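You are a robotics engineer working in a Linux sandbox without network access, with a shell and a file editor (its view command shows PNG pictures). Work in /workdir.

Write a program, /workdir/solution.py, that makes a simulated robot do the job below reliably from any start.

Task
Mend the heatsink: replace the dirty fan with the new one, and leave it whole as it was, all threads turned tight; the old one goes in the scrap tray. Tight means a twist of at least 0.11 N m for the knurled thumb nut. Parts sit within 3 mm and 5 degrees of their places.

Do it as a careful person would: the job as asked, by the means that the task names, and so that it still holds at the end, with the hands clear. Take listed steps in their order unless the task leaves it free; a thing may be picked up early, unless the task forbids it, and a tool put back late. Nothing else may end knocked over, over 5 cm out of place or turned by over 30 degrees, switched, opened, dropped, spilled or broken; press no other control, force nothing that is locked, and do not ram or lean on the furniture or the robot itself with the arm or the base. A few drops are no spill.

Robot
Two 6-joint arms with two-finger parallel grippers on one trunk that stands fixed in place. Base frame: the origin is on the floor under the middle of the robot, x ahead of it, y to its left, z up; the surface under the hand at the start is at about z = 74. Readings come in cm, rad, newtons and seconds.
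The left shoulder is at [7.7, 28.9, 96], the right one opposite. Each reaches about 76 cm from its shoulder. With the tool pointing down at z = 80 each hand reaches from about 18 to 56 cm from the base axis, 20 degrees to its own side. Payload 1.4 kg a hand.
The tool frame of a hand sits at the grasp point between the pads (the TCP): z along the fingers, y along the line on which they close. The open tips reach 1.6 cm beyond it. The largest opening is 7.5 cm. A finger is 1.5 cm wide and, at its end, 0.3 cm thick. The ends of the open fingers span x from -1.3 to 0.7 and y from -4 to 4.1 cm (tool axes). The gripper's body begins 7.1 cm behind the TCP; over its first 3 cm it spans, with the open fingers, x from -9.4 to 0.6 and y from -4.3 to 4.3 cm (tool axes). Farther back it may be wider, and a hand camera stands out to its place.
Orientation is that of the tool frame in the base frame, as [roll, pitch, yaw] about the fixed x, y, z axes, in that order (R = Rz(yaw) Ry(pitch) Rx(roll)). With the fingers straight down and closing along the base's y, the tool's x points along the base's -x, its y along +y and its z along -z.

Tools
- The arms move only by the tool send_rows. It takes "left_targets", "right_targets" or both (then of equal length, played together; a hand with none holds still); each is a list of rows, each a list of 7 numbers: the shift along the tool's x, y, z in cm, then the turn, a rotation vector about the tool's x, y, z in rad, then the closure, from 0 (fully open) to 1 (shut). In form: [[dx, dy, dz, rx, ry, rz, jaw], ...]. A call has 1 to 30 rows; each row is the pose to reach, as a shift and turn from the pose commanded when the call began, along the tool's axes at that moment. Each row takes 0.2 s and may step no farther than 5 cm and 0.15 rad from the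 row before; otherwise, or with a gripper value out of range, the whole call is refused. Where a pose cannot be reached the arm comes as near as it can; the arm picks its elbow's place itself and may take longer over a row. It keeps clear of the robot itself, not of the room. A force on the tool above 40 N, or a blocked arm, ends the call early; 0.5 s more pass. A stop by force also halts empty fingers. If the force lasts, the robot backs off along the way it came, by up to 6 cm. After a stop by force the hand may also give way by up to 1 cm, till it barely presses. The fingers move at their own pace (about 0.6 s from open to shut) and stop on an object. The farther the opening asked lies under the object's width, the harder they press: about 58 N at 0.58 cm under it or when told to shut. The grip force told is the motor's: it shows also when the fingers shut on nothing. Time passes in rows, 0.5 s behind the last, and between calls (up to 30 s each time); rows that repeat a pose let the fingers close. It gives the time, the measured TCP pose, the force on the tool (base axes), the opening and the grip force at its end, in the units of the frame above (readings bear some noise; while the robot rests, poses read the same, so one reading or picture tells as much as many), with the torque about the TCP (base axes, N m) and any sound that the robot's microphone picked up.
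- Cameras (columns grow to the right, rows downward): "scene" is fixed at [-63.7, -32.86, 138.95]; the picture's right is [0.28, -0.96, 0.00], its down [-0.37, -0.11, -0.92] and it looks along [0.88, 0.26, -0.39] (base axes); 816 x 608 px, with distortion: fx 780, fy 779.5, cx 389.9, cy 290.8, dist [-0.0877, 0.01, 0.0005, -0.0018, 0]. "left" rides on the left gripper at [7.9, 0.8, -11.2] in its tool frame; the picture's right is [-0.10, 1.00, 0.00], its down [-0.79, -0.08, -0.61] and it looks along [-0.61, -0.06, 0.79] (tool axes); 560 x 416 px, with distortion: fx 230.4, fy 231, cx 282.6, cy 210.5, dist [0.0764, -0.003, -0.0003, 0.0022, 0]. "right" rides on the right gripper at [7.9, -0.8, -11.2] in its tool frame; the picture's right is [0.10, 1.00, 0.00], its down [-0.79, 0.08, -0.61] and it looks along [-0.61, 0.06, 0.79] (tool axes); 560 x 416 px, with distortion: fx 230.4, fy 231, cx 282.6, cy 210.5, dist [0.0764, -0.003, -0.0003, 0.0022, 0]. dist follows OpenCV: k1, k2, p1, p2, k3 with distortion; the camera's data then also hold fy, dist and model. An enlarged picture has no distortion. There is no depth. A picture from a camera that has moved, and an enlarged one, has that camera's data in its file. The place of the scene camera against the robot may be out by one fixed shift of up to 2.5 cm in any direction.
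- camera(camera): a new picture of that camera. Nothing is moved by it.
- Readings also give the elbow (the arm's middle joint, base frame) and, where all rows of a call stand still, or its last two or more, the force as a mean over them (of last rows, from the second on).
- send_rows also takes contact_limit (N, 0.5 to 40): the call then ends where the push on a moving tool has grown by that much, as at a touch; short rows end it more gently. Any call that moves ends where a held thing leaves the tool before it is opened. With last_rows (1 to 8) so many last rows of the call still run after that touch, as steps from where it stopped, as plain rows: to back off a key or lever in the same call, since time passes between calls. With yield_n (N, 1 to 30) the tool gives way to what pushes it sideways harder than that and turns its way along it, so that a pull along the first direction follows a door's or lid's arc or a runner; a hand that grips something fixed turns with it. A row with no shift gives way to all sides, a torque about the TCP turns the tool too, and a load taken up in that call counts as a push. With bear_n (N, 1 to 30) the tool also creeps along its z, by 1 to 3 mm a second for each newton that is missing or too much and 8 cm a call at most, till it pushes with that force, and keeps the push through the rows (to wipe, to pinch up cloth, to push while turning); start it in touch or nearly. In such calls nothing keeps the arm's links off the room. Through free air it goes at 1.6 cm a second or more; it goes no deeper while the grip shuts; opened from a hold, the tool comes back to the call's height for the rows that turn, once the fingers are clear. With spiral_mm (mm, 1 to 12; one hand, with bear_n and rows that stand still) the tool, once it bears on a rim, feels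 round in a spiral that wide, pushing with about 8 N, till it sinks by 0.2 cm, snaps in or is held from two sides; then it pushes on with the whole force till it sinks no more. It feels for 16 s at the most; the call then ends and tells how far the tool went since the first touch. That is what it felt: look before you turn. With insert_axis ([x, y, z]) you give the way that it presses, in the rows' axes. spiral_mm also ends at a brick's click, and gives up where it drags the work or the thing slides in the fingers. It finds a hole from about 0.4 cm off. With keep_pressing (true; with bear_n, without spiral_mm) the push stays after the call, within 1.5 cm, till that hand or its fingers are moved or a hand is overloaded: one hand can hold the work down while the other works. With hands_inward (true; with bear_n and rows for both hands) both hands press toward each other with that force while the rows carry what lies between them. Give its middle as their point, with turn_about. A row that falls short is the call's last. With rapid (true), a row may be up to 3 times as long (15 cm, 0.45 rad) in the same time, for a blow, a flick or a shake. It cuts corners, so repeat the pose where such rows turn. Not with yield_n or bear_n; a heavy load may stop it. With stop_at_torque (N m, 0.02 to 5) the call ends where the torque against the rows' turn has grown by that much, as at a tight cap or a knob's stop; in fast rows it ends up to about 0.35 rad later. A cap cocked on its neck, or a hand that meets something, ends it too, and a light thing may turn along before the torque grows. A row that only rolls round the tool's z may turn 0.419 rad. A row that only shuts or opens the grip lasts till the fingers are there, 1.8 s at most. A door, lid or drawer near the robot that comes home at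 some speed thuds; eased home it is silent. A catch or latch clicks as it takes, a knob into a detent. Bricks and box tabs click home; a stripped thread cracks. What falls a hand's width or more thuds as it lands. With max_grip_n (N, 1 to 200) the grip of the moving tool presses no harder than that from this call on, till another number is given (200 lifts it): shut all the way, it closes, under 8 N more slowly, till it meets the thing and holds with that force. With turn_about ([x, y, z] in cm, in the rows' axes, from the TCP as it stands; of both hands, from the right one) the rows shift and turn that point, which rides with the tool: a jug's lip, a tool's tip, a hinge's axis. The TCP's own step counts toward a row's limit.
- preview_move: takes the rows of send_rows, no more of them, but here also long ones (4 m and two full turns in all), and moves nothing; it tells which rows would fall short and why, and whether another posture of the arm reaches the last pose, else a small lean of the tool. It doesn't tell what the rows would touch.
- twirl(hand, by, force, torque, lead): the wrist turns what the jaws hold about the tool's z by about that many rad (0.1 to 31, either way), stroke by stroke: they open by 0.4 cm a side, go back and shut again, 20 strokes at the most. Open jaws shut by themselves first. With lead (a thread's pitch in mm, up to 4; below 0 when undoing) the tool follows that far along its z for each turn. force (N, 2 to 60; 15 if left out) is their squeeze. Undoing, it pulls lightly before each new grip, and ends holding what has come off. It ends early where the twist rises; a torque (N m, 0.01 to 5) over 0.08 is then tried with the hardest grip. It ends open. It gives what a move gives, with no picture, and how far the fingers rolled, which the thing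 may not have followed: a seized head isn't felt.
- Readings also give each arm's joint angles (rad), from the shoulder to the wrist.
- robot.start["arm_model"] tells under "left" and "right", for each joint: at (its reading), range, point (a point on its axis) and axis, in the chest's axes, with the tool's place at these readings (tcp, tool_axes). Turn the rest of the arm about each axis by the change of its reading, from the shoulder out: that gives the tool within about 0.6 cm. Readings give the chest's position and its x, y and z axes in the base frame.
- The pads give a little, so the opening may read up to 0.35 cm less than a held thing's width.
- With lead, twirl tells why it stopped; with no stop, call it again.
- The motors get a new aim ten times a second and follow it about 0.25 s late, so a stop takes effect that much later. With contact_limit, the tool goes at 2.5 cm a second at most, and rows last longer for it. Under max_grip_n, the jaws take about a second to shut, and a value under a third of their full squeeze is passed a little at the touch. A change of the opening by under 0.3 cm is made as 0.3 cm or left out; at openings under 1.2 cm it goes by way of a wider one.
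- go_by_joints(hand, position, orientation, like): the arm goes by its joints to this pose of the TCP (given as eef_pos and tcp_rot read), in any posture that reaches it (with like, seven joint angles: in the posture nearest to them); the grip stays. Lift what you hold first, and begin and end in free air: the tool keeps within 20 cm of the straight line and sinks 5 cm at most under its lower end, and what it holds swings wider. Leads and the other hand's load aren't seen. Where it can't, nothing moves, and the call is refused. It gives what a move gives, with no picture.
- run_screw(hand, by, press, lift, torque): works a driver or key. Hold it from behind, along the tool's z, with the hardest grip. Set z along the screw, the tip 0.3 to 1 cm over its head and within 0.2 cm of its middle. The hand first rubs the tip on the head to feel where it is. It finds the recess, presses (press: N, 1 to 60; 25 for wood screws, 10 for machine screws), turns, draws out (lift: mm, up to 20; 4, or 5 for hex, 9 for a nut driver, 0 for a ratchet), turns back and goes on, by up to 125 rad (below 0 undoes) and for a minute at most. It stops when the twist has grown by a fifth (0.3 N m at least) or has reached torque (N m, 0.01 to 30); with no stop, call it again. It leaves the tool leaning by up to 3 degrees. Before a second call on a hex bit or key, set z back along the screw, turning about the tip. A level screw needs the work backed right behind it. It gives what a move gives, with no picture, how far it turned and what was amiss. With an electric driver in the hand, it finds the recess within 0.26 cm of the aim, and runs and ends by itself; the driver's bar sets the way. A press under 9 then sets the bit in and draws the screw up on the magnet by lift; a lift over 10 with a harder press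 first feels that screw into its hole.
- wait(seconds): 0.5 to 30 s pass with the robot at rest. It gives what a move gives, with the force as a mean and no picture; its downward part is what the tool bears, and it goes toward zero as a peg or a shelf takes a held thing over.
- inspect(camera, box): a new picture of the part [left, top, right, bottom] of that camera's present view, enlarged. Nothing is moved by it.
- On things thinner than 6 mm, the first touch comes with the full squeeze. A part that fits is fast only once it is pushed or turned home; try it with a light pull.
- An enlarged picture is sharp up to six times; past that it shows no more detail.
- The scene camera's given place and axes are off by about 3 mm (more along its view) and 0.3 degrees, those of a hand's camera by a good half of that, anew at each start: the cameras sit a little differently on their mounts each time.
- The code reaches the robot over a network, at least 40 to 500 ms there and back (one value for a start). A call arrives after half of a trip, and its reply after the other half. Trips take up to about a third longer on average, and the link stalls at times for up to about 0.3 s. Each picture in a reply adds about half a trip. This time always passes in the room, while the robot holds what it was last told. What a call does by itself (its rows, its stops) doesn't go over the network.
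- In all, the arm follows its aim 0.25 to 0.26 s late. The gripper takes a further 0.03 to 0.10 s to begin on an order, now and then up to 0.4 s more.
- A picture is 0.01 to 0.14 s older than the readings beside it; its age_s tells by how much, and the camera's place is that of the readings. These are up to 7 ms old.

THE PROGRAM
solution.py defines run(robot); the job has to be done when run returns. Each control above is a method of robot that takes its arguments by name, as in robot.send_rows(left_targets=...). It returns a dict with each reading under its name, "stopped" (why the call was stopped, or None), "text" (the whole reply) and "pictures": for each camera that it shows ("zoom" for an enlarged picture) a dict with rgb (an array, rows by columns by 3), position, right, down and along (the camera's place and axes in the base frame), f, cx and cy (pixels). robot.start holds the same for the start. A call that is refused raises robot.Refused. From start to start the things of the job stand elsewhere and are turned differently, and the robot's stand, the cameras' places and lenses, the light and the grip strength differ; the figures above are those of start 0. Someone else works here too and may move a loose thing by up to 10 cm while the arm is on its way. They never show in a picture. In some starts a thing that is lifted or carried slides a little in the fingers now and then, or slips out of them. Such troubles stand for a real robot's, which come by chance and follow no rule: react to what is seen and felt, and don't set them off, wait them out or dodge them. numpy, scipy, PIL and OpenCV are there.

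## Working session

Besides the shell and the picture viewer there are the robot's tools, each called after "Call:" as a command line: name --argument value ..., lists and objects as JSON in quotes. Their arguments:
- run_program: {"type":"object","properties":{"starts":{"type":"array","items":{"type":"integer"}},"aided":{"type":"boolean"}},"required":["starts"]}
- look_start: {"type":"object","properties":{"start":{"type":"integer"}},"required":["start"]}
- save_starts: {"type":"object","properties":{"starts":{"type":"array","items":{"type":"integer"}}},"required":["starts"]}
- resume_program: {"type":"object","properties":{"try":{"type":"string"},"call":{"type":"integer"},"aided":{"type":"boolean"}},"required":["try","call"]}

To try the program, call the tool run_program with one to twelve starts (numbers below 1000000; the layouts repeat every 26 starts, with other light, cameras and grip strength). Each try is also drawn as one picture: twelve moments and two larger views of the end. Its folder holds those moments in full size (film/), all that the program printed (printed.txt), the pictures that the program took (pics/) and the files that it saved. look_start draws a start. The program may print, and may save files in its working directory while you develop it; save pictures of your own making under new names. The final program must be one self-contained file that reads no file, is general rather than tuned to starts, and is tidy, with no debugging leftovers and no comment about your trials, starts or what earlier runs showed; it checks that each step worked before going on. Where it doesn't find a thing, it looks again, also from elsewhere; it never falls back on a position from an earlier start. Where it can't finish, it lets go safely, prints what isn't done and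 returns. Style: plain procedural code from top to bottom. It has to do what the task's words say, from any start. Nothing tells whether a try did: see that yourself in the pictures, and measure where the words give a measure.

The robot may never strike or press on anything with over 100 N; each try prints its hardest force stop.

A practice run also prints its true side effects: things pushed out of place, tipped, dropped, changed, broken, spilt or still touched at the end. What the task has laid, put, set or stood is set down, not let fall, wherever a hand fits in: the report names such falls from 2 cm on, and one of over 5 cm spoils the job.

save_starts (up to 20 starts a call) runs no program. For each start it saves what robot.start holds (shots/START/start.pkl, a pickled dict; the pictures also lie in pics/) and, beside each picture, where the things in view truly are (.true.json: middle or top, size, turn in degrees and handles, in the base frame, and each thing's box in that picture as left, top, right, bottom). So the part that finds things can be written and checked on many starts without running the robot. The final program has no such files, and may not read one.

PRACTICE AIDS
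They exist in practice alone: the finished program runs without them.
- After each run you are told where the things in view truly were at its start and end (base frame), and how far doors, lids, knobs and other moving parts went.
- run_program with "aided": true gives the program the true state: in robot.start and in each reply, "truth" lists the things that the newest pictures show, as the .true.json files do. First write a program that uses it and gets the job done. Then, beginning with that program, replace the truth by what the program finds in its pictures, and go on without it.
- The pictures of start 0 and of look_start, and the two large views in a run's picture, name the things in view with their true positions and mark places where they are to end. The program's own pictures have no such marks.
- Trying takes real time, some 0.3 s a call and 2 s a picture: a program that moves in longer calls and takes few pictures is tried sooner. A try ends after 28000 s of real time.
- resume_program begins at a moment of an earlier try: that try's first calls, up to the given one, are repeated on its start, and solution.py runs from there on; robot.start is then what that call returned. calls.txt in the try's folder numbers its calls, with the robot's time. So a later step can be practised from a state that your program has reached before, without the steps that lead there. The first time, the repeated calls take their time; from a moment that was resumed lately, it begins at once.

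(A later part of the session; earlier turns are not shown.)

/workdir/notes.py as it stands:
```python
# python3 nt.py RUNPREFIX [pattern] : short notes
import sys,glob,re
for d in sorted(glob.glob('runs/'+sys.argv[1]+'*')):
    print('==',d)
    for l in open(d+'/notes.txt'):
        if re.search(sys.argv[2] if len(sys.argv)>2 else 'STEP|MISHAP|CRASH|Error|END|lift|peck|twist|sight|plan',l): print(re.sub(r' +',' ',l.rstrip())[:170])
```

Call:
run_program --starts '[322,323,324,325,326,327,328,329,330,331]'

```text
start 322: the program ran to its end; ended at 1915 s after 843 calls; force stops 0; side effects: none; picture: runs/048_start322/film.png
truly, at the start (base frame, cm): new fan middle [30.5, 0.9, 75.2], turned 121.0 degrees; dust filter middle [45.3, 5.7, 82.6], turned -135.0 degrees; wire guard middle [45.3, 5.7, 83.4], turned -135.0 degrees; knurled thumb nut middle [45.3, 9.2, 84.1], turned -135.0 degrees; knurled thumb nut middle [45.3, 2.1, 84.1], turned -135.0 degrees; dirty fan middle [45.3, 5.7, 81.0], turned -135.0 degrees; cool scrap top [56.9, 20.2, 74.4], turned -135.0 degrees; brown parts box lid flap middle [27.6, -17.0, 74.1], turned to 0.0 degrees (shut 90.0, open 0.0); ribbed parts rest middle [40.7, -12.4, 74.6], turned -135.0 degrees; copper heatsink middle [45.3, 5.7, 78.9], turned -135.0 degrees; brown parts box lid middle [21.0, -23.5, 74.1], turned to 0.0 degrees (shut 90.0, open 0.0); brown parts box left lid wing middle [13.7, -15.8, 74.1], turned to 0.0 degrees (shut 90.0, open 0.0); brown parts box right lid wing middle [28.8, -30.8, 74.1], turned to 0.0 degrees (shut 90.0, open 0.0); brown parts box back wall middle [14.2, -30.4, 74.1], turned to -0.0 degrees (shut 90.0, open 0.0); scrap tray middle [56.9, 20.2, 75.7],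 turned -135.0 degrees; brown parts box right back ear middle [22.4, -38.7, 74.1], turned to 0.0 degrees (shut 90.0, open 0.0)
truly, at the end (base frame, cm): new fan middle [45.2, 5.6, 81.0], turned -135.0 degrees; dust filter middle [45.3, 5.7, 82.6], turned -135.0 degrees; wire guard middle [45.3, 5.7, 83.4], turned -135.0 degrees; knurled thumb nut middle [45.3, 9.2, 84.1], turned 156.0 degrees; knurled thumb nut middle [45.3, 2.1, 84.1], turned 122.0 degrees; dirty fan middle [56.8, 20.2, 75.6], turned -135.0 degrees; cool scrap top [56.9, 20.2, 74.4], turned -135.0 degrees; brown parts box right lid wing middle [28.8, -30.8, 74.1], turned to 0.0 degrees (shut 90.0, open 0.0); brown parts box right back ear middle [22.4, -38.7, 74.1], turned to 0.0 degrees (shut 90.0, open 0.0); leaflet middle [30.7, -61.1, 87.3], turned -135.0 degrees; brown parts box lid middle [21.0, -23.5, 74.1], turned to 0.0 degrees (shut 90.0, open 0.0); brown parts box back wall middle [14.2, -30.4, 74.1], turned to -0.0 degrees (shut 90.0, open 0.0); brown parts box right side middle [15.2, -45.9, 74.1], turned to 0.0 degrees (shut 90.0, open 0.0); brown parts box lid flap middle [27.6, -17.0, 74.1], turned to 0.0 degrees (shut 90.0, open 0.0); brown parts box middle [7.0, -37.6, 74.1], turned -45.0 degrees; brown parts box left lid wing middle [13.7, -15.8, 74.1], turned to 0.0 degrees (shut 90.0, open 0.0)
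truly, parts that move: brown parts box lid flap turns from 90 (shut) to 0 (open) degrees: 0 at the start, 0 to 0 on the way, 0 at the end; brown parts box lid turns from 90 (shut) to 0 (open) degrees: 0 at the start, 0 to 0 on the way, 0 at the end; brown parts box left lid wing turns from 90 (shut) to 0 (open) degrees: 0 at the start, 0 to 0 on the way, 0 at the end; brown parts box right lid wing turns from 90 (shut) to 0 (open) degrees: 0 at the start, 0 to 0 on the way, 0 at the end; brown parts box back wall turns from 90 (shut) to 0 (open) degrees: -0 at the start, -0 to -0 on the way, -0 at the end; brown parts box right back ear turns from 90 (shut) to 0 (open) degrees: 0 at the start, 0 to 0 on the way, 0 at the end; brown parts box right side turns from 90 (shut) to 0 (open) degrees: 0 at the start, 0 to 0 on the way, 0 at the end
Trying again: the fingers did not close well on the filter

start 323: the program ran to its end; ended at 1448 s after 796 calls; force stops 0; side effects: none; picture: runs/048_start323/film.png
truly, at the start (base frame, cm): new fan middle [33.5, -15.9, 75.2], turned 44.0 degrees; dust filter middle [48.8, -12.0, 82.6], turned -135.0 degrees; wire guard middle [48.8, -12.0, 83.4], turned -135.0 degrees; knurled thumb nut middle [48.8, -8.5, 84.1], turned -135.0 degrees; knurled thumb nut middle [48.8, -15.5, 84.1], turned -135.0 degrees; dirty fan middle [48.8, -12.0, 81.0], turned -135.0 degrees; cool scrap top [60.5, 2.5, 74.4], turned -135.0 degrees; brown parts box lid flap middle [31.1, -34.6, 74.1], turned to 0.0 degrees (shut 90.0, open 0.0); ribbed parts rest middle [44.2, -30.0, 74.6], turned -135.0 degrees; brown parts box left lid wing middle [17.3, -33.4, 74.1], turned to 0.0 degrees (shut 90.0, open 0.0);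 copper heatsink middle [48.8, -12.0, 78.9], turned -135.0 degrees; brown parts box lid middle [24.6, -41.2, 74.1], turned to 0.0 degrees (shut 90.0, open 0.0); brown parts box right lid wing middle [32.3, -48.5, 74.1], turned to 0.0 degrees (shut 90.0, open 0.0); brown parts box back wall middle [17.7, -48.0, 74.1], turned to -0.0 degrees (shut 90.0, open 0.0); brown parts box right back ear middle [26.0, -56.3, 74.1], turned to 0.0 degrees (shut 90.0, open 0.0); scrap tray middle [60.5, 2.5, 75.7], turned -135.0 degrees
truly, at the end (base frame, cm): new fan middle [48.8, -12.1, 81.0], turned -135.0 degrees; dust filter middle [48.8, -12.0, 82.6], turned -134.0 degrees; wire guard middle [48.7, -12.1, 83.4], turned -135.0 degrees; knurled thumb nut middle [48.8, -8.5, 84.1], turned -148.0 degrees; knurled thumb nut middle [48.8, -15.5, 84.1], turned -157.0 degrees; dirty fan middle [60.7, 2.6, 75.6], turned -135.0 degrees; cool scrap top [60.3, 2.6, 74.4], turned -135.0 degrees; brown parts box lid flap middle [31.1, -34.6, 74.1], turned to 0.0 degrees (shut 90.0, open 0.0); brown parts box lid middle [24.6, -41.2, 74.1], turned to 0.0 degrees (shut 90.0, open 0.0); brown parts box left lid wing middle [17.3, -33.4, 74.1], turned to 0.0 degrees (shut 90.0, open 0.0); brown parts box right lid wing middle [32.3, -48.5, 74.1], turned to 0.0 degrees (shut 90.0, open 0.0); brown parts box back wall middle [17.7, -48.0, 74.1], turned to -0.0 degrees (shut 90.0, open 0.0); ribbed parts rest middle [44.2, -30.0, 74.6], turned -135.0 degrees; brown parts box right back ear middle [26.0, -56.3, 74.1], turned to 0.0 degrees (shut 90.0, open 0.0); brown parts box middle [10.5, -55.3, 74.1], turned -45.0 degrees; door middle [47.5, 68.7, 99.9], turned to 0.0 degrees (shut 0.0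, open 100.0)
truly, parts that move: brown parts box lid flap turns from 90 (shut) to 0 (open) degrees: 0 at the start, 0 to 0 on the way, 0 at the end; brown parts box left lid wing turns from 90 (shut) to 0 (open) degrees: 0 at the start, 0 to 0 on the way, 0 at the end; brown parts box lid turns from 90 (shut) to 0 (open) degrees: 0 at the start, 0 to 0 on the way, 0 at the end; brown parts box right lid wing turns from 90 (shut) to 0 (open) degrees: 0 at the start, 0 to 0 on the way, 0 at the end; brown parts box back wall turns from 90 (shut) to 0 (open) degrees: -0 at the start, -0 to -0 on the way, -0 at the end; brown parts box right back ear turns from 90 (shut) to 0 (open) degrees: 0 at the start, 0 to 0 on the way, 0 at the end; door turns from 0 (shut) to 100 (open) degrees: 0 at the start, 0 to 0 on the way, 0 at the end; door lever turns from 0 (shut) to 40 (open) degrees: -0 at the start, -0 to -0 on the way, -0 at the end
Trying again: the fingers did not close well on the guard

start 324: the program ran to its end; ended at 1563 s after 719 calls; force stops 0; side effects: none; picture: runs/048_start324/film.png
truly, at the start (base frame, cm): new fan middle [21.1, -5.9, 75.2], turned -68.0 degrees; dust filter middle [38.2, -1.4, 82.6], turned -135.0 degrees; wire guard middle [38.2, -1.4, 83.4], turned -135.0 degrees; knurled thumb nut middle [38.2, 2.1, 84.1], turned -135.0 degrees; knurled thumb nut middle [38.2, -4.9, 84.1], turned -135.0 degrees; dirty fan middle [38.2, -1.4, 81.0], turned -135.0 degrees; cool scrap top [49.8, 13.1, 74.4], turned -135.0 degrees; copper heatsink middle [38.2, -1.4, 78.9], turned -135.0 degrees; ribbed parts rest middle [33.6, -19.4, 74.6], turned -135.0 degrees; brown parts box lid flap middle [20.5, -24.0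, 74.1], turned to 0.0 degrees (shut 90.0, open 0.0); scrap tray middle [49.8, 13.1, 75.7], turned -135.0 degrees; brown parts box lid middle [14.0, -30.6, 74.1], turned to 0.0 degrees (shut 90.0, open 0.0); brown parts box right lid wing middle [21.7, -37.9, 74.1], turned to 0.0 degrees (shut 90.0, open 0.0); leaflet middle [68.8, -19.3, 87.3], turned -126.0 degrees
truly, at the end (base frame, cm): new fan middle [38.2, -1.4, 81.0], turned -135.0 degrees; dust filter middle [38.1, -1.4, 82.6], turned -135.0 degrees; wire guard middle [38.2, -1.4, 83.4], turned -135.0 degrees; knurled thumb nut middle [38.2, 2.1, 84.1], turned -155.0 degrees; knurled thumb nut middle [38.2, -4.9, 84.1], turned -128.0 degrees; dirty fan middle [50.0, 13.1, 75.6], turned -135.0 degrees; cool scrap top [49.8, 13.1, 74.4], turned -135.0 degrees; brown parts box right lid wing middle [21.7, -37.9, 74.1], turned to 0.0 degrees (shut 90.0, open 0.0); brown parts box lid flap middle [20.5, -24.0, 74.1], turned to 0.0 degrees (shut 90.0, open 0.0); brown parts box lid middle [14.0, -30.6, 74.1], turned to 0.0 degrees (shut 90.0, open 0.0); brown parts box right back ear middle [15.4, -45.7, 74.1], turned to 0.0 degrees (shut 90.0, open 0.0); ribbed parts rest middle [33.6, -19.4, 74.6], turned -135.0 degrees; brown parts box right side middle [8.2, -53.0, 74.1], turned to 0.0 degrees (shut 90.0, open 0.0); leaflet middle [23.6, -68.1, 87.3], turned -135.0 degrees; door lever middle [57.3, 58.9, 102.1], turned to -0.0 degrees (shut 0.0, open 40.0); brown parts box middle [-0.1, -44.7, 74.1], turned -45.0 degrees
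truly, parts that move: brown parts box lid flap turns from 90 (shut) to 0 (open) degrees: 0 at the start, 0 to 0 on the way, 0 at the end; brown parts box lid turns from 90 (shut) to 0 (open) degrees: 0 at the start, 0 to 0 on the way, 0 at the end; brown parts box right lid wing turns from 90 (shut) to 0 (open) degrees: 0 at the start, 0 to 0 on the way, 0 at the end; brown parts box right back ear turns from 90 (shut) to 0 (open) degrees: 0 at the start, 0 to 0 on the way, 0 at the end; brown parts box right side turns from 90 (shut) to 0 (open) degrees: 0 at the start, 0 to 0 on the way, 0 at the end; door lever turns from 0 (shut) to 40 (open) degrees: -0 at the start, -0 to -0 on the way, -0 at the end; door turns from 0 (shut) to 100 (open) degrees: 0 at the start, 0 to 0 on the way, 0 at the end; brown parts box left side turns from 90 (shut) to 0 (open) degrees: 0 at the start, 0 to 0 on the way, 0 at the end
Trying again: the fingers did not close well on the filter

start 325: the program ran to its end; ended at 1429 s after 761 calls; force stops 0; side effects: none; picture: runs/048_start325/film.png
truly, at the start (base frame, cm): new fan middle [30.8, -13.4, 75.2], turned -34.0 degrees; dust filter middle [45.3, -8.5, 82.6], turned -135.0 degrees; wire guard middle [45.3, -8.5, 83.4], turned -135.0 degrees; knurled thumb nut middle [45.3, -4.9, 84.1], turned -135.0 degrees; knurled thumb nut middle [45.3, -12.0, 84.1], turned -135.0 degrees; dirty fan middle [45.3, -8.5, 81.0], turned -135.0 degrees; cool scrap top [56.9, 6.0, 74.4], turned -135.0 degrees; copper heatsink middle [45.3, -8.5, 78.9], turned -135.0 degrees; ribbed parts rest middle [40.7, -26.5, 74.6], turned -135.0 degrees; brown parts box lid flap middle [27.6, -31.1, 74.1], turned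 to 0.0 degrees (shut 90.0, open 0.0); brown parts box left lid wing middle [13.7, -29.9, 74.1], turned to 0.0 degrees (shut 90.0, open 0.0); brown parts box lid middle [21.0, -37.6, 74.1], turned to 0.0 degrees (shut 90.0, open 0.0); brown parts box right lid wing middle [28.8, -44.9, 74.1], turned to 0.0 degrees (shut 90.0, open 0.0); scrap tray middle [56.9, 6.0, 75.7], turned -135.0 degrees; brown parts box back wall middle [14.2, -44.5, 74.1], turned to -0.0 degrees (shut 90.0, open 0.0); leaflet middle [65.7, -37.3, 87.3], turned -143.0 degrees
truly, at the end (base frame, cm): new fan middle [45.3, -8.5, 81.0], turned -135.0 degrees; dust filter middle [45.3, -8.5, 82.6], turned -135.0 degrees; wire guard middle [45.2, -8.5, 83.4], turned -135.0 degrees; knurled thumb nut middle [45.3, -4.9, 84.1], turned 119.0 degrees; knurled thumb nut middle [45.2, -12.0, 84.1], turned -146.0 degrees; dirty fan middle [56.8, 6.0, 75.6], turned -135.0 degrees; cool scrap top [56.9, 6.0, 74.4], turned -135.0 degrees; brown parts box lid flap middle [27.6, -31.1, 74.1], turned to 0.0 degrees (shut 90.0, open 0.0); brown parts box lid middle [21.0, -37.6, 74.1], turned to 0.0 degrees (shut 90.0, open 0.0); brown parts box right lid wing middle [28.8, -44.9, 74.1], turned to 0.0 degrees (shut 90.0, open 0.0); brown parts box left lid wing middle [13.7, -29.9, 74.1], turned to 0.0 degrees (shut 90.0, open 0.0); brown parts box back wall middle [14.2, -44.5, 74.1], turned to -0.0 degrees (shut 90.0, open 0.0); ribbed parts rest middle [40.7, -26.5, 74.6], turned -135.0 degrees; brown parts box right back ear middle [22.4, -52.8, 74.1], turned to 0.0 degrees (shut 90.0, open 0.0); brown parts box middle [7.0, -51.7, 74.1], turned -45.0 degrees; brown parts box right side middle [15.2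, -60.0, 74.1], turned to 0.0 degrees (shut 90.0, open 0.0)
truly, parts that move: brown parts box lid flap turns from 90 (shut) to 0 (open) degrees: 0 at the start, 0 to 0 on the way, 0 at the end; brown parts box left lid wing turns from 90 (shut) to 0 (open) degrees: 0 at the start, 0 to 0 on the way, 0 at the end; brown parts box lid turns from 90 (shut) to 0 (open) degrees: 0 at the start, 0 to 0 on the way, 0 at the end; brown parts box right lid wing turns from 90 (shut) to 0 (open) degrees: 0 at the start, 0 to 0 on the way, 0 at the end; brown parts box back wall turns from 90 (shut) to 0 (open) degrees: -0 at the start, -0 to -0 on the way, -0 at the end; brown parts box right back ear turns from 90 (shut) to 0 (open) degrees: 0 at the start, 0 to 0 on the way, 0 at the end; brown parts box right side turns from 90 (shut) to 0 (open) degrees: 0 at the start, 0 to 0 on the way, 0 at the end; door turns from 0 (shut) to 100 (open) degrees: 0 at the start, 0 to 0 on the way, 0 at the end

start 326: the program ran to its end; ended at 1560 s after 828 calls; force stops 0; side effects: none; picture: runs/048_start326/film.png
truly, at the start (base frame, cm): new fan middle [24.2, -5.8, 75.2], turned -159.0 degrees; dust filter middle [45.3, 5.7, 82.6], turned -135.0 degrees; wire guard middle [45.3, 5.7, 83.4], turned -135.0 degrees; knurled thumb nut middle [45.3, 9.2, 84.1], turned -135.0 degrees; knurled thumb nut middle [45.3, 2.1, 84.1], turned -135.0 degrees; dirty fan middle [45.3, 5.7, 81.0], turned -135.0 degrees; cool scrap top [56.9, 20.2, 74.4], turned -135.0 degrees; brown parts box lid flap middle [27.6, -17.0, 74.1], turned to 0.0 degrees (shut 90.0, open 0.0); ribbed parts rest middle [40.7, -12.4, 74.6], turned -135.0 degrees; brown parts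 box left lid wing middle [13.7, -15.8, 74.1], turned to 0.0 degrees (shut 90.0, open 0.0); copper heatsink middle [45.3, 5.7, 78.9], turned -135.0 degrees; brown parts box lid middle [21.0, -23.5, 74.1], turned to 0.0 degrees (shut 90.0, open 0.0); scrap tray middle [56.9, 20.2, 75.7], turned -135.0 degrees; brown parts box right lid wing middle [28.8, -30.8, 74.1], turned to 0.0 degrees (shut 90.0, open 0.0); brown parts box back wall middle [14.2, -30.4, 74.1], turned to -0.0 degrees (shut 90.0, open 0.0); brown parts box right back ear middle [22.4, -38.7, 74.1], turned to 0.0 degrees (shut 90.0, open 0.0)
truly, at the end (base frame, cm): new fan middle [45.3, 5.7, 81.0], turned -135.0 degrees; dust filter middle [45.3, 5.7, 82.6], turned -134.0 degrees; wire guard middle [45.2, 5.7, 83.4], turned -135.0 degrees; knurled thumb nut middle [45.2, 9.2, 84.1], turned -149.0 degrees; knurled thumb nut middle [45.3, 2.2, 84.1], turned -8.0 degrees; dirty fan middle [56.9, 20.2, 75.6], turned -135.0 degrees; cool scrap top [56.9, 20.2, 74.4], turned -135.0 degrees; brown parts box right back ear middle [22.4, -38.7, 74.1], turned to 0.0 degrees (shut 90.0, open 0.0); brown parts box right lid wing middle [28.8, -30.8, 74.1], turned to 0.0 degrees (shut 90.0, open 0.0); leaflet middle [30.7, -61.1, 87.3], turned -135.0 degrees; brown parts box back wall middle [14.2, -30.4, 74.1], turned to -0.0 degrees (shut 90.0, open 0.0); brown parts box right side middle [15.2, -45.9, 74.1], turned to 0.0 degrees (shut 90.0, open 0.0); brown parts box lid middle [21.0, -23.5, 74.1], turned to 0.0 degrees (shut 90.0, open 0.0); brown parts box middle [7.0, -37.6, 74.1], turned -45.0 degrees; brown parts box lid flap middle [27.6, -17.0, 74.1], turned to 0.0 degrees (shut 90.0, open 0.0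); brown parts box right front ear middle [8.0, -53.1, 74.1], turned to -0.0 degrees (shut 90.0, open 0.0)
truly, parts that move: brown parts box lid flap turns from 90 (shut) to 0 (open) degrees: 0 at the start, 0 to 0 on the way, 0 at the end; brown parts box left lid wing turns from 90 (shut) to 0 (open) degrees: 0 at the start, 0 to 0 on the way, 0 at the end; brown parts box lid turns from 90 (shut) to 0 (open) degrees: 0 at the start, 0 to 0 on the way, 0 at the end; brown parts box right lid wing turns from 90 (shut) to 0 (open) degrees: 0 at the start, 0 to 0 on the way, 0 at the end; brown parts box back wall turns from 90 (shut) to 0 (open) degrees: -0 at the start, -0 to -0 on the way, -0 at the end; brown parts box right back ear turns from 90 (shut) to 0 (open) degrees: 0 at the start, 0 to 0 on the way, 0 at the end; brown parts box right side turns from 90 (shut) to 0 (open) degrees: 0 at the start, 0 to 0 on the way, 0 at the end; brown parts box right front ear turns from 90 (shut) to 0 (open) degrees: -0 at the start, -0 to -0 on the way, -0 at the end
Trying again: the second nut is not where it was

start 327: the program ran to its end; ended at 1431 s after 777 calls; force stops 0; side effects: none; picture: runs/048_start327/film.png
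truly, at the start (base frame, cm): new fan middle [27.5, -21.1, 75.2], turned -49.0 degrees; dust filter middle [45.3, -15.6, 82.6], turned -135.0 degrees; wire guard middle [45.3, -15.6, 83.4], turned -135.0 degrees; knurled thumb nut middle [45.3, -12.0, 84.1], turned -135.0 degrees; knurled thumb nut middle [45.3, -19.1, 84.1], turned -135.0 degrees; dirty fan middle [45.3, -15.6, 81.0], turned -135.0 degrees; cool scrap top [56.9, -1.1, 74.4], turned -135.0 degrees; brown parts box lid flap middle [27.6, -38.2, 74.1], turned to 0.0 degrees (shut 90.0, open 0.0); ribbed parts rest middle [40.7, -33.6, 74.6], turned -135.0 degrees; brown parts box left lid wing middle [13.7, -37.0, 74.1], turned to 0.0 degrees (shut 90.0, open 0.0); copper heatsink middle [45.3, -15.6, 78.9], turned -135.0 degrees; brown parts box lid middle [21.0, -44.7, 74.1], turned to 0.0 degrees (shut 90.0, open 0.0); brown parts box right lid wing middle [28.8, -52.0, 74.1], turned to 0.0 degrees (shut 90.0, open 0.0); scrap tray middle [56.9, -1.1, 75.7], turned -135.0 degrees; brown parts box back wall middle [14.2, -51.6, 74.1], turned to -0.0 degrees (shut 90.0, open 0.0); brown parts box right back ear middle [22.4, -59.9, 74.1], turned to 0.0 degrees (shut 90.0, open 0.0)
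truly, at the end (base frame, cm): new fan middle [45.3, -15.5, 81.0], turned -135.0 degrees; dust filter middle [45.3, -15.5, 82.6], turned -135.0 degrees; wire guard middle [45.3, -15.5, 83.4], turned -135.0 degrees; knurled thumb nut middle [45.3, -12.0, 84.1], turned -176.0 degrees; knurled thumb nut middle [45.3, -19.1, 84.1], turned -160.0 degrees; dirty fan middle [57.0, -1.2, 75.6], turned -136.0 degrees; cool scrap top [56.9, -1.1, 74.4], turned -135.0 degrees; brown parts box lid flap middle [27.6, -38.2, 74.1], turned to 0.0 degrees (shut 90.0, open 0.0); brown parts box lid middle [21.0, -44.7, 74.1], turned to 0.0 degrees (shut 90.0, open 0.0); brown parts box left lid wing middle [13.7, -37.0, 74.1], turned to 0.0 degrees (shut 90.0, open 0.0); ribbed parts rest middle [40.7, -33.6, 74.6], turned -135.0 degrees; brown parts box right lid wing middle [28.8, -52.0, 74.1], turned to 0.0 degrees (shut 90.0, open 0.0); brown parts box back wall middle [14.2, -51.6, 74.1], turned to -0.0 degrees (shut 90.0, open 0.0); door middle [44.0, 65.2, 99.9], turned to 0.0 degrees (shut 0.0, open 100.0); brown parts box right back ear middle [22.4, -59.9, 74.1], turned to 0.0 degrees (shut 90.0, open 0.0); copper heatsink middle [45.3, -15.6, 78.9], turned -135.0 degrees
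truly, parts that move: brown parts box lid flap turns from 90 (shut) to 0 (open) degrees: 0 at the start, 0 to 0 on the way, 0 at the end; brown parts box left lid wing turns from 90 (shut) to 0 (open) degrees: 0 at the start, 0 to 0 on the way, 0 at the end; brown parts box lid turns from 90 (shut) to 0 (open) degrees: 0 at the start, 0 to 0 on the way, 0 at the end; brown parts box right lid wing turns from 90 (shut) to 0 (open) degrees: 0 at the start, 0 to 0 on the way, 0 at the end; brown parts box back wall turns from 90 (shut) to 0 (open) degrees: -0 at the start, -0 to -0 on the way, -0 at the end; brown parts box right back ear turns from 90 (shut) to 0 (open) degrees: 0 at the start, 0 to 0 on the way, 0 at the end; door turns from 0 (shut) to 100 (open) degrees: 0 at the start, 0 to 0 on the way, 0 at the end; door lever turns from 0 (shut) to 40 (open) degrees: -0 at the start, -0 to -0 on the way, -0 at the end
Trying again: stopped in row 22 (right hand): the held thing left the tool; the commanded pose is now the measured one

start 328: the program ran to its end; ended at 1450 s after 744 calls; force stops 0; side effects: none; picture: runs/048_start328/film.png
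truly, at the start (base frame, cm): new fan middle [20.7, -7.3, 75.2], turned -130.0 degrees; dust filter middle [38.2, -1.4, 82.6], turned -135.0 degrees; wire guard middle [38.2, -1.4, 83.4], turned -135.0 degrees; knurled thumb nut middle [38.2, 2.1, 84.1], turned -135.0 degrees; knurled thumb nut middle [38.2, -4.9, 84.1], turned -135.0 degrees; dirty fan middle [38.2, -1.4, 81.0], turned -135.0 degrees; cool scrap top [49.8, 13.1, 74.4], turned -135.0 degrees; ribbed parts rest middle [33.6, -19.4, 74.6], turned -135.0 degrees; copper heatsink middle [38.2, -1.4, 78.9], turned -135.0 degrees; brown parts box lid flap middle [20.5, -24.0, 74.1], turned to 0.0 degrees (shut 90.0, open 0.0); scrap tray middle [49.8, 13.1, 75.7], turned -135.0 degrees; brown parts box lid middle [14.0, -30.6, 74.1], turned to 0.0 degrees (shut 90.0, open 0.0); brown parts box right lid wing middle [21.7, -37.9, 74.1], turned to 0.0 degrees (shut 90.0, open 0.0); brown parts box right back ear middle [15.4, -45.7, 74.1], turned to 0.0 degrees (shut 90.0, open 0.0); leaflet middle [69.8, -18.5, 87.3], turned -125.0 degrees
truly, at the end (base frame, cm): new fan middle [38.2, -1.5, 81.0], turned -135.0 degrees; dust filter middle [38.2, -1.4, 82.6], turned -134.0 degrees; wire guard middle [38.2, -1.4, 83.4], turned -135.0 degrees; knurled thumb nut middle [38.2, 2.1, 84.1], turned -142.0 degrees; knurled thumb nut middle [38.2, -5.0, 84.1], turned -132.0 degrees; dirty fan middle [49.5, 13.5, 75.6], turned -135.0 degrees; cool scrap top [49.8, 13.1, 74.4], turned -135.0 degrees; brown parts box right lid wing middle [21.7, -37.9, 74.1], turned to 0.0 degrees (shut 90.0, open 0.0); brown parts box lid flap middle [20.5, -24.0, 74.1], turned to 0.0 degrees (shut 90.0, open 0.0); brown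 parts box right back ear middle [15.4, -45.7, 74.1], turned to 0.0 degrees (shut 90.0, open 0.0); brown parts box lid middle [14.0, -30.6, 74.1], turned to 0.0 degrees (shut 90.0, open 0.0); ribbed parts rest middle [33.6, -19.4, 74.6], turned -135.0 degrees; door lever middle [57.3, 58.9, 102.1], turned to -0.0 degrees (shut 0.0, open 40.0); leaflet middle [23.6, -68.1, 87.3], turned -135.0 degrees; brown parts box right side middle [8.2, -53.0, 74.1], turned to 0.0 degrees (shut 90.0, open 0.0); scrap tray middle [49.8, 13.1, 75.7], turned -135.0 degrees
truly, parts that move: brown parts box lid flap turns from 90 (shut) to 0 (open) degrees: 0 at the start, 0 to 0 on the way, 0 at the end; brown parts box lid turns from 90 (shut) to 0 (open) degrees: 0 at the start, 0 to 0 on the way, 0 at the end; brown parts box right lid wing turns from 90 (shut) to 0 (open) degrees: 0 at the start, 0 to 0 on the way, 0 at the end; brown parts box right back ear turns from 90 (shut) to 0 (open) degrees: 0 at the start, 0 to 0 on the way, 0 at the end; brown parts box right side turns from 90 (shut) to 0 (open) degrees: 0 at the start, 0 to 0 on the way, 0 at the end; door lever turns from 0 (shut) to 40 (open) degrees: -0 at the start, -0 to -0 on the way, -0 at the end; door turns from 0 (shut) to 100 (open) degrees: 0 at the start, 0 to 0 on the way, 0 at the end; brown parts box back wall turns from 90 (shut) to 0 (open) degrees: -0 at the start, -0 to -0 on the way, -0 at the end

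start 329: the program ran to its end; ended at 1085 s after 525 calls; force stops 0; side effects: cool old fan was dropped, not set down; picture: runs/048_start329/film.png
truly, at the start (base frame, cm): new fan middle [27.9, -5.2, 75.2], turned -51.0 degrees; dust filter middle [45.3, -1.4, 82.6], turned -135.0 degrees; wire guard middle [45.3, -1.4, 83.4], turned -135.0 degrees; knurled thumb nut middle [45.3, 2.1, 84.1], turned -135.0 degrees; knurled thumb nut middle [45.3, -4.9, 84.1], turned -135.0 degrees; dirty fan middle [45.3, -1.4, 81.0], turned -135.0 degrees; cool scrap top [56.9, 13.1, 74.4], turned -135.0 degrees; brown parts box lid flap middle [27.6, -24.0, 74.1], turned to 0.0 degrees (shut 90.0, open 0.0); ribbed parts rest middle [40.7, -19.4, 74.6], turned -135.0 degrees; brown parts box lid middle [21.0, -30.6, 74.1], turned to 0.0 degrees (shut 90.0, open 0.0); brown parts box left lid wing middle [13.7, -22.8, 74.1], turned to 0.0 degrees (shut 90.0, open 0.0); copper heatsink middle [45.3, -1.4, 78.9], turned -135.0 degrees; brown parts box right lid wing middle [28.8, -37.9, 74.1], turned to 0.0 degrees (shut 90.0, open 0.0); scrap tray middle [56.9, 13.1, 75.7], turned -135.0 degrees; brown parts box back wall middle [14.2, -37.4, 74.1], turned to -0.0 degrees (shut 90.0, open 0.0); brown parts box right back ear middle [22.4, -45.7, 74.1], turned to 0.0 degrees (shut 90.0, open 0.0)
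truly, at the end (base frame, cm): new fan middle [27.9, -5.2, 75.2], turned -51.0 degrees; dust filter middle [43.7, -22.4, 75.5], turned -135.0 degrees; wire guard middle [37.8, -16.5, 75.4], turned -135.0 degrees; knurled thumb nut middle [33.7, 2.4, 75.0], turned 142.0 degrees; knurled thumb nut middle [27.5, -14.3, 75.0], turned -167.0 degrees; dirty fan middle [50.2, 7.8, 77.0], turned -134.0 degrees; cool scrap top [57.2, 13.7, 74.4], turned -136.0 degrees; brown parts box right lid wing middle [28.8, -37.9, 74.1], turned to 0.0 degrees (shut 90.0, open 0.0); brown parts box lid middle [21.0, -30.6, 74.1], turned to 0.0 degrees (shut 90.0, open 0.0); brown parts box right back ear middle [22.4, -45.7, 74.1], turned to 0.0 degrees (shut 90.0, open 0.0); brown parts box lid flap middle [27.6, -24.0, 74.1], turned to 0.0 degrees (shut 90.0, open 0.0); brown parts box back wall middle [14.2, -37.4, 74.1], turned to -0.0 degrees (shut 90.0, open 0.0); brown parts box left lid wing middle [13.7, -22.8, 74.1], turned to 0.0 degrees (shut 90.0, open 0.0); brown parts box right side middle [15.2, -53.0, 74.1], turned to 0.0 degrees (shut 90.0, open 0.0); ribbed parts rest middle [40.7, -19.4, 74.6], turned -135.0 degrees; brown parts box middle [7.0, -44.7, 74.1], turned -45.0 degrees
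truly, parts that move: brown parts box lid flap turns from 90 (shut) to 0 (open) degrees: 0 at the start, 0 to 0 on the way, 0 at the end; brown parts box lid turns from 90 (shut) to 0 (open) degrees: 0 at the start, 0 to 0 on the way, 0 at the end; brown parts box left lid wing turns from 90 (shut) to 0 (open) degrees: 0 at the start, 0 to 0 on the way, 0 at the end; brown parts box right lid wing turns from 90 (shut) to 0 (open) degrees: 0 at the start, 0 to 0 on the way, 0 at the end; brown parts box back wall turns from 90 (shut) to 0 (open) degrees: -0 at the start, -0 to -0 on the way, -0 at the end; brown parts box right back ear turns from 90 (shut) to 0 (open) degrees: 0 at the start, 0 to 0 on the way, 0 at the end; brown parts box right side turns from 90 (shut) to 0 (open) degrees: 0 at the start, 0 to 0 on the way, 0 at the end; brown parts box front wall turns from 90 (shut) to 0 (open) degrees: -0 at the start, -0 to -0 on the way, -0 at the end
Trying again: stopped in row 7 (left hand): the held thing left the tool; the commanded pose is now the measured one
Trying again: the dirty fan is nowhere to be seen
Giving up: the dirty fan is nowhere to be seen. Not done: scrap the dirty fan, mount the new fan, mount the filter, mount the guard, tighten the first nut, tighten the second nut.

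start 330: the program ran to its end; ended at 1512 s after 821 calls; force stops 0; side effects: none; picture: runs/048_start330/film.png
truly, at the start (base frame, cm): new fan middle [21.6, -22.0, 75.2], turned 116.0 degrees; dust filter middle [41.7, -12.0, 82.6], turned -135.0 degrees; wire guard middle [41.7, -12.0, 83.4], turned -135.0 degrees; knurled thumb nut middle [41.7, -8.5, 84.1], turned -135.0 degrees; knurled thumb nut middle [41.7, -15.6, 84.1], turned -135.0 degrees; dirty fan middle [41.7, -12.0, 81.0], turned -135.0 degrees; cool scrap top [53.4, 2.5, 74.4], turned -135.0 degrees; ribbed parts rest middle [37.1, -30.1, 74.6], turned -135.0 degrees; brown parts box lid flap middle [24.0, -34.6, 74.1], turned to 0.0 degrees (shut 90.0, open 0.0); copper heatsink middle [41.7, -12.0, 78.9], turned -135.0 degrees; brown parts box lid middle [17.5, -41.2, 74.1], turned to 0.0 degrees (shut 90.0, open 0.0); brown parts box right lid wing middle [25.3, -48.5, 74.1], turned to 0.0 degrees (shut 90.0, open 0.0); scrap tray middle [53.4, 2.5, 75.7], turned -135.0 degrees; leaflet middle [66.5, -17.1, 87.3], turned -131.0 degrees; brown parts box back wall middle [10.6, -48.0, 74.1], turned to -0.0 degrees (shut 90.0, open 0.0); brown parts box right back ear middle [18.9, -56.4, 74.1], turned to 0.0 degrees (shut 90.0, open 0.0)
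truly, at the end (base frame, cm): new fan middle [41.7, -12.0, 81.0], turned -135.0 degrees; dust filter middle [41.8, -12.0, 82.6], turned -135.0 degrees; wire guard middle [41.8, -12.0, 83.4], turned -135.0 degrees; knurled thumb nut middle [41.7, -8.5, 84.1], turned 7.0 degrees; knurled thumb nut middle [41.7, -15.5, 84.1], turned -156.0 degrees; dirty fan middle [53.2, 2.5, 75.6], turned -135.0 degrees; cool scrap top [53.4, 2.5, 74.4], turned -135.0 degrees; brown parts box lid flap middle [24.0, -34.6, 74.1], turned to 0.0 degrees (shut 90.0, open 0.0); ribbed parts rest middle [37.1, -30.0, 74.6], turned -135.0 degrees; brown parts box lid middle [17.5, -41.2, 74.1], turned to 0.0 degrees (shut 90.0, open 0.0); brown parts box right lid wing middle [25.3, -48.5, 74.1], turned to 0.0 degrees (shut 90.0, open 0.0); brown parts box back wall middle [10.6, -48.0, 74.1], turned to -0.0 degrees (shut 90.0, open 0.0); door middle [40.4, 68.7, 99.9], turned to 0.0 degrees (shut 0.0, open 100.0); brown parts box right back ear middle [18.9, -56.4, 74.1], turned to 0.0 degrees (shut 90.0, open 0.0); door lever middle [60.9, 48.3, 102.1], turned to -0.0 degrees (shut 0.0, open 40.0); copper heatsink middle [41.7, -12.0, 78.9], turned -135.0 degrees
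truly, parts that move: brown parts box lid flap turns from 90 (shut) to 0 (open) degrees: 0 at the start, 0 to 0 on the way, 0 at the end; brown parts box lid turns from 90 (shut) to 0 (open) degrees: 0 at the start, 0 to 0 on the way, 0 at the end; brown parts box right lid wing turns from 90 (shut) to 0 (open) degrees: 0 at the start, 0 to 0 on the way, 0 at the end; brown parts box back wall turns from 90 (shut) to 0 (open) degrees: -0 at the start, -0 to -0 on the way, -0 at the end; brown parts box right back ear turns from 90 (shut) to 0 (open) degrees: 0 at the start, 0 to 0 on the way, 0 at the end; brown parts box left lid wing turns from 90 (shut) to 0 (open) degrees: 0 at the start, 0 to 0 on the way, 0 at the end; door turns from 0 (shut) to 100 (open) degrees: 0 at the start, 0 to 0 on the way, 0 at the end; door lever turns from 0 (shut) to 40 (open) degrees: -0 at the start, -0 to -0 on the way, -0 at the end
Trying again: the second nut has not taken the thread

start 331: the program ran to its end; ended at 1613 s after 844 calls; force stops 0; side effects: none; picture: runs/048_start331/film.png
truly, at the start (base frame, cm): new fan middle [27.3, -12.2, 75.2], turned 137.0 degrees; dust filter middle [45.3, -1.4, 82.6], turned -135.0 degrees; wire guard middle [45.3, -1.4, 83.4], turned -135.0 degrees; knurled thumb nut middle [45.3, 2.1, 84.1], turned -135.0 degrees; knurled thumb nut middle [45.3, -4.9, 84.1], turned -135.0 degrees; dirty fan middle [45.3, -1.4, 81.0], turned -135.0 degrees; cool scrap top [56.9, 13.1, 74.4], turned -135.0 degrees; ribbed parts rest middle [40.7, -19.4, 74.6], turned -135.0 degrees; copper heatsink middle [45.3, -1.4, 78.9], turned -135.0 degrees; brown parts box lid flap middle [27.6, -24.0, 74.1], turned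 to 0.0 degrees (shut 90.0, open 0.0); brown parts box lid middle [21.0, -30.6, 74.1], turned to 0.0 degrees (shut 90.0, open 0.0); scrap tray middle [56.9, 13.1, 75.7], turned -135.0 degrees; brown parts box right lid wing middle [28.8, -37.9, 74.1], turned to 0.0 degrees (shut 90.0, open 0.0); brown parts box back wall middle [14.2, -37.4, 74.1], turned to -0.0 degrees (shut 90.0, open 0.0); leaflet middle [62.4, -32.9, 87.3], turned -140.0 degrees; brown parts box right back ear middle [22.4, -45.7, 74.1], turned to 0.0 degrees (shut 90.0, open 0.0)
truly, at the end (base frame, cm): new fan middle [45.2, -1.4, 81.0], turned -135.0 degrees; dust filter middle [45.2, -1.4, 82.6], turned -135.0 degrees; wire guard middle [45.2, -1.5, 83.4], turned -135.0 degrees; knurled thumb nut middle [45.3, 2.1, 84.1], turned -128.0 degrees; knurled thumb nut middle [45.2, -5.0, 84.1], turned -109.0 degrees; dirty fan middle [56.9, 13.2, 75.6], turned -135.0 degrees; cool scrap top [56.9, 13.1, 74.4], turned -135.0 degrees; brown parts box right lid wing middle [28.8, -37.9, 74.1], turned to 0.0 degrees (shut 90.0, open 0.0); brown parts box lid middle [21.0, -30.6, 74.1], turned to 0.0 degrees (shut 90.0, open 0.0); brown parts box right back ear middle [22.4, -45.7, 74.1], turned to 0.0 degrees (shut 90.0, open 0.0); brown parts box back wall middle [14.2, -37.4, 74.1], turned to -0.0 degrees (shut 90.0, open 0.0); brown parts box lid flap middle [27.6, -24.0, 74.1], turned to 0.0 degrees (shut 90.0, open 0.0); brown parts box right side middle [15.2, -53.0, 74.1], turned to 0.0 degrees (shut 90.0, open 0.0); brown parts box left lid wing middle [13.7, -22.8, 74.1], turned to 0.0 degrees (shut 90.0, open 0.0); brown parts box middle [7.0, -44.7, 74.1], turned -45.0 degrees; leaflet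 middle [30.7, -68.1, 87.3], turned -135.0 degrees
truly, parts that move: brown parts box lid flap turns from 90 (shut) to 0 (open) degrees: 0 at the start, 0 to 0 on the way, 0 at the end; brown parts box lid turns from 90 (shut) to 0 (open) degrees: 0 at the start, 0 to 0 on the way, 0 at the end; brown parts box right lid wing turns from 90 (shut) to 0 (open) degrees: 0 at the start, 0 to 0 on the way, 0 at the end; brown parts box back wall turns from 90 (shut) to 0 (open) degrees: -0 at the start, -0 to -0 on the way, -0 at the end; brown parts box right back ear turns from 90 (shut) to 0 (open) degrees: 0 at the start, 0 to 0 on the way, 0 at the end; brown parts box right side turns from 90 (shut) to 0 (open) degrees: 0 at the start, 0 to 0 on the way, 0 at the end; brown parts box left lid wing turns from 90 (shut) to 0 (open) degrees: 0 at the start, 0 to 0 on the way, 0 at the end; door lever turns from 0 (shut) to 40 (open) degrees: -0 at the start, -0 to -0 on the way, -0 at the end
```

```bash
cd /workdir && cp -r src old/c8 && python3 notes.py 048 'MISHAP|twist|CRASH' | cut -c1-220; tail -60 runs/048_start329/notes.txt | cut -c1-200
```

```text
== runs/048_start322
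[305] MISHAP the fingers did not close well on the filter @ lay fetch
[657] twist 0.05 [0.07 0.1 0.1 0.11 0.09 0.16 0.22 0.25]
[836] twist 0.02 [0.1 0.05 0.03 0.06 0.03 0.04 0.07 0.06 0.06 0.08 0.09 0.15 0.27 0.19 0.12 0.28]
== runs/048_start323
[260] MISHAP the fingers did not close well on the guard @ lay fetch
[642] twist 0.05 [0.05 0.07 0.11 0.16 0.17 0.45 0.36]
[789] twist 0.04 [0.08 0.09 0.07 0.11 0.17 0.17 0.23 0.27]
== runs/048_start324
[261] MISHAP the fingers did not close well on the filter @ lay fetch
[566] twist 0.03 [0.15 0.13 0.1 0.15 0.17 0.2 0.25 0.23]
[712] twist -0.02 [0.18 0.15 0.21 0.15 0.2 0.25]
== runs/048_start325
[610] twist 0.01 [0.1 0.16 0.14 0.26 0.17 0.1 0.22]
[754] twist 0.01 [0.09 0.11 0.15 0.18 0.12 0.21 0.24]
== runs/048_start326
[620] twist 0.00 [0.13 0.19 0.26 0.25]
[625] MISHAP the second nut is not where it was @ put_on_nut start_nut fetch locate
[821] twist 0.04 [0.09 0.13 0.05 0.2 0.18 0.12 0.1 0.11 0.12 0.1 0.09 0.04 0.09 0.1 0.22 0.1 0.18 0.3 ]
== runs/048_start327
[586] MISHAP stopped in row 22 (right hand): the held thing left the tool; the commanded pose is now the measured one @ put_on_nut tighten run_down send
[634] twist 0.03 [0.1 0.14 0.18 0.18 0.22 0.22]
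[770] twist -0.03 [0.16 0.2 0.21 0.29]
== runs/048_start328
[596] twist -0.01 [0.03 0. 0.1 0.18 0.26 0.28]
[737] twist 0.02 [0.11 0.11 0.12 0.15 0.19 0.21 0.25]
== runs/048_start329
[345] MISHAP stopped in row 7 (left hand): the held thing left the tool; the commanded pose is now the measured one @ lay travel go send
[432] MISHAP the dirty fan is nowhere to be seen @ lay find hunt
== runs/048_start330
[651] twist 0.01 [0.14 0.16 0.18 0.2 0.07 0.05 0.11 0.05 0.04 0.07 0.03 0.08 0.07 0.08 0.02 0.06 0.09 0.33 0.2 0.11 0.31]
[681] MISHAP the second nut has not taken the thread @ put_on_nut start_nut
[814] twist 0.01 [0.12 0.17 0.14 0.21 0.24]
== runs/048_start331
[663] twist 0.04 [0.09 0.05 0.15 0.21 0.14 0.09 0.2 0.2 0.21]
[837] twist 0.00 [0.14 0.19 0.26 0.21]
[242]   stroke [ 0.55 -0.17  3.35] 0.82 -0.01 0.03
[245]   sink share 0.83 0.74
[247]   sink share 0.83 0.71
[247]   lift -0.04
[253]   stroke [ 0.48 -0.16  3.7 ] 0.90 -0.05 0.03
[258]   sink share 0.83 0.74
[258]   lift -0.05
[264]   stroke [ 0.53 -0.17  4.11] 0.83 -0.02 -0.01
[269]   lift 0.50
[271]   plan second nut 0.21 right tilt 12 turn 31 goal [ 27. -14.  74.] 180
[274]   sight second nut held 0.60 [ 0.33  0.99  0.25  0.2   0.26 -0.  ]
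[278]   sight second nut  0.85 [-0.14 -0.25  0.3  -0.07  0.04  5.04]
[278] STEP lay the guard aside 739 None
[278]   plan guard 0.33 right tilt 7 turn 20 goal [0. 4. 1.] 0
[284]   sight guard  0.78 [-0.13 -0.23  0.23  0.38  0.48  0.06]
[287]   sight guard  0.69 [ 0.2   0.11 -0.02 -0.05 -0.33 -0.05]
[294]   grasp [ 1.75 -1.46  2.17]
[299]   sight rest  0.94 [ 2.28 -6.25  1.33  0.08 -0.02 -0.08]
[300]   sight guard held 0.71 [-0.43 -0.35 -0.76 -0.41  0.05  0.67]
[304]   sight guard  0.82 [ 0.33  1.65 -0.36 -0.03 -0.12  0.23]
[304] STEP lay the filter aside 774 None
[304]   plan filter 0.41 right tilt 7 turn 33 goal [ 0.  -4.   1.2] 0
[308]   sight filter  0.83 [-0.23 -0.23  0.37 -0.12  0.29 -0.2 ]
[311]   sight filter  0.76 [-0.24  0.41 -0.12  0.29 -0.11  0.07]
[318]   grasp [ 0.83 -1.34 -0.39]
[323]   sight rest  0.85 [ 1.11 -2.87  1.82 -0.    0.01 -0.25]
[324]   sight filter held 0.71 [-0.38  0.04 -0.08 -0.04  0.04  0.04]
[328]   sight filter  0.85 [ 1.5   2.34 -2.42 -0.3   0.32  0.15]
[328] STEP scrap the dirty fan 806 None
[328]   plan dirty fan 0.62 left tilt 16 turn -26 goal [0.  0.  0.4] 0
[334]   sight dirty fan  0.93 [-0.23  0.14  0.18  0.1   0.05  0.03]
[337]   sight dirty fan  0.90 [ 0.17 -0.01 -0.02 -0.03 -0.08  0.07]
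[341]   grasp [-1.05  0.1   0.56]
[345] MISHAP stopped in row 7 (left hand): the held thing left the tool; the commanded pose is now the measured one @ lay travel go send
[354]   hunt dirty fan 0.25 [50.58  8.68 73.4 ] 3
[358]   hunt dirty fan 0.35 [49.53  1.38 74.88] 5
[364]   hunt dirty fan 0.29 [49.62  1.16 74.91] 3
[366]   hunt dirty fan 0.26 [50.42  8.64 73.71] 2
[372]   hunt dirty fan 0.16 [50.4   2.14 74.84] 1
[383]   hunt dirty fan 0.33 [42.91 -6.87 75.5 ] 1
[395]   hunt dirty fan 0.18 [39.57 -2.6  74.73] 3
[396]   hunt dirty fan 0.25 [46.43  4.08 74.88] 5
[397]   hunt dirty fan 0.27 [50.22 -0.73 75.34] 1
[422]   hunt dirty fan 0.36 [38.48 -2.49 75.17] 0
[423]   hunt dirty fan 0.00 [ 36.42 -13.94  75.1 ] 0
[432] MISHAP the dirty fan is nowhere to be seen @ lay find hunt
[445]   hunt dirty fan 0.31 [49.5   1.31 74.89] 4
[455]   hunt dirty fan 0.28 [50.2   2.45 74.91] 1
[460]   hunt dirty fan 0.22 [50.39  8.82 73.96] 1
[461]   hunt dirty fan 0.26 [45.38  5.23 74.78] 3
[464]   hunt dirty fan 0.23 [38.93 -1.33 75.  ] 5
[465]   hunt dirty fan 0.31 [45.82  4.6  74.16] 9
[470]   hunt dirty fan 0.34 [42.93 -6.87 75.51] 2
[473]   hunt dirty fan 0.35 [48.67  7.05 74.63] 1
[483]   hunt dirty fan 0.28 [39.85 -2.33 74.94] 5
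[484]   hunt dirty fan 0.23 [46.33  4.21 75.3 ] 6
[485]   hunt dirty fan 0.14 [43.84 -6.63 74.44] 5
[502]   hunt dirty fan 0.15 [44.72 35.42 74.25] 6
[511]   hunt dirty fan 0.00 [ 36.23 -13.9   75.1 ] 0
[525] END 1137.26 83.23
```

View /workdir/runs/048_start329/film.png

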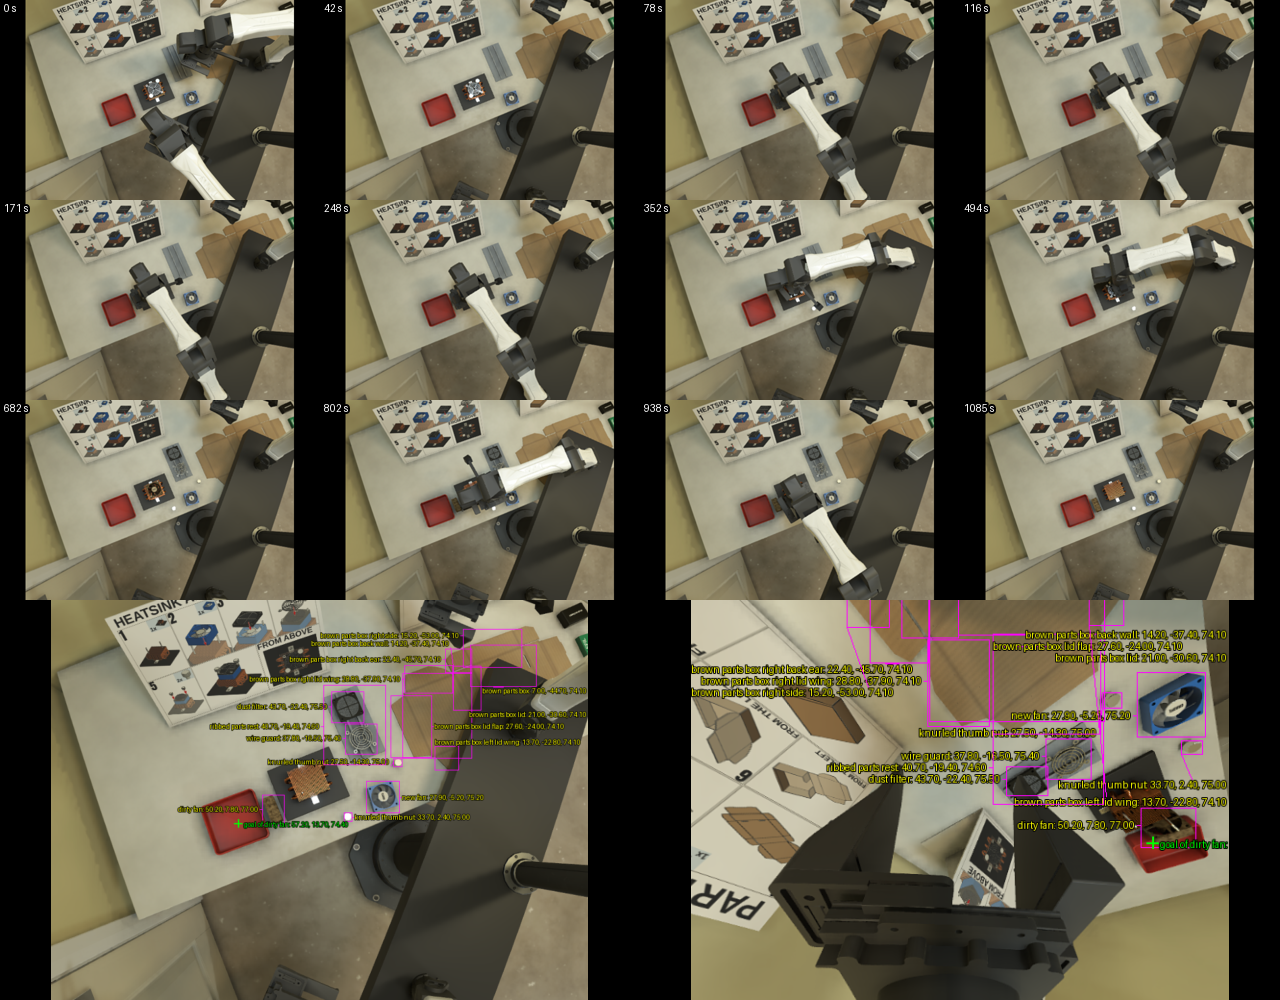

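```bash
cd /workdir && for d in runs/*; do if [ -f $d/printed.txt ]; then if grep -qE "left the tool|left the fingers" $d/printed.txt $d/notes.txt 2>/dev/null; then echo "== $d"; grep -hE -B0 "left the tool|left the fingers" $d/notes.txt 2>/dev/null | cut -c1-170 | head -4; fi; fi; done; ls runs | wc -l; ls runs | tr '\n' ' '
```

```text
== runs/029_start126
[333] MISHAP stopped in row 4 (left hand): the held thing left the tool; the commanded pose is now the measured one @ mount peck travel go send
== runs/048_start327
[586] MISHAP stopped in row 22 (right hand): the held thing left the tool; the commanded pose is now the measured one @ put_on_nut tighten run_down send
== runs/048_start329
[345] MISHAP stopped in row 7 (left hand): the held thing left the tool; the commanded pose is now the measured one @ lay travel go send
102
003_start3 004_start10 004_start29 004_start3 005_start10 005_start29 005_start3 006_start3 007_start3 008_start3 009_start3 010_start3 011_start3 012_start3 013_start3 014_start3 015_start3 016_start3 017_start3 018_start3 019_start1 019_start20 020_start1 020_start3 021_start1 021_start3 022_start1 022_start3 023_start1 023_start10 023_start20 023_start3 024_start1 025_start1 026_start1 027_start104 027_start106 027_start108 027_start110 027_start115 027_start119 027_start120 027_start122 027_start126 027_start129 028_start1 029_start104 029_start106 029_start108 029_start110 029_start115 029_start119 029_start120 029_start122 029_start126 029_start129 030_start3 031_start104 031_start106 031_start108 031_start115 031_start119 031_start120 031_start126 031_start201 031_start202 031_start205 032_start115 033_start115 034_start104 035_start120 036_start120 037_start120 038_start312 038_start313 038_start314 038_start315 038_start316 038_start317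 038_start318 038_start319 038_start320 038_start321 039_start320 040_start319 041_start318 042_start318 043_start318 044_start318 045_start318 046_start318 047_start318 048_start322 048_start323 048_start324 048_start325 048_start326 048_start327 048_start328 048_start329 048_start330 048_start331 
```

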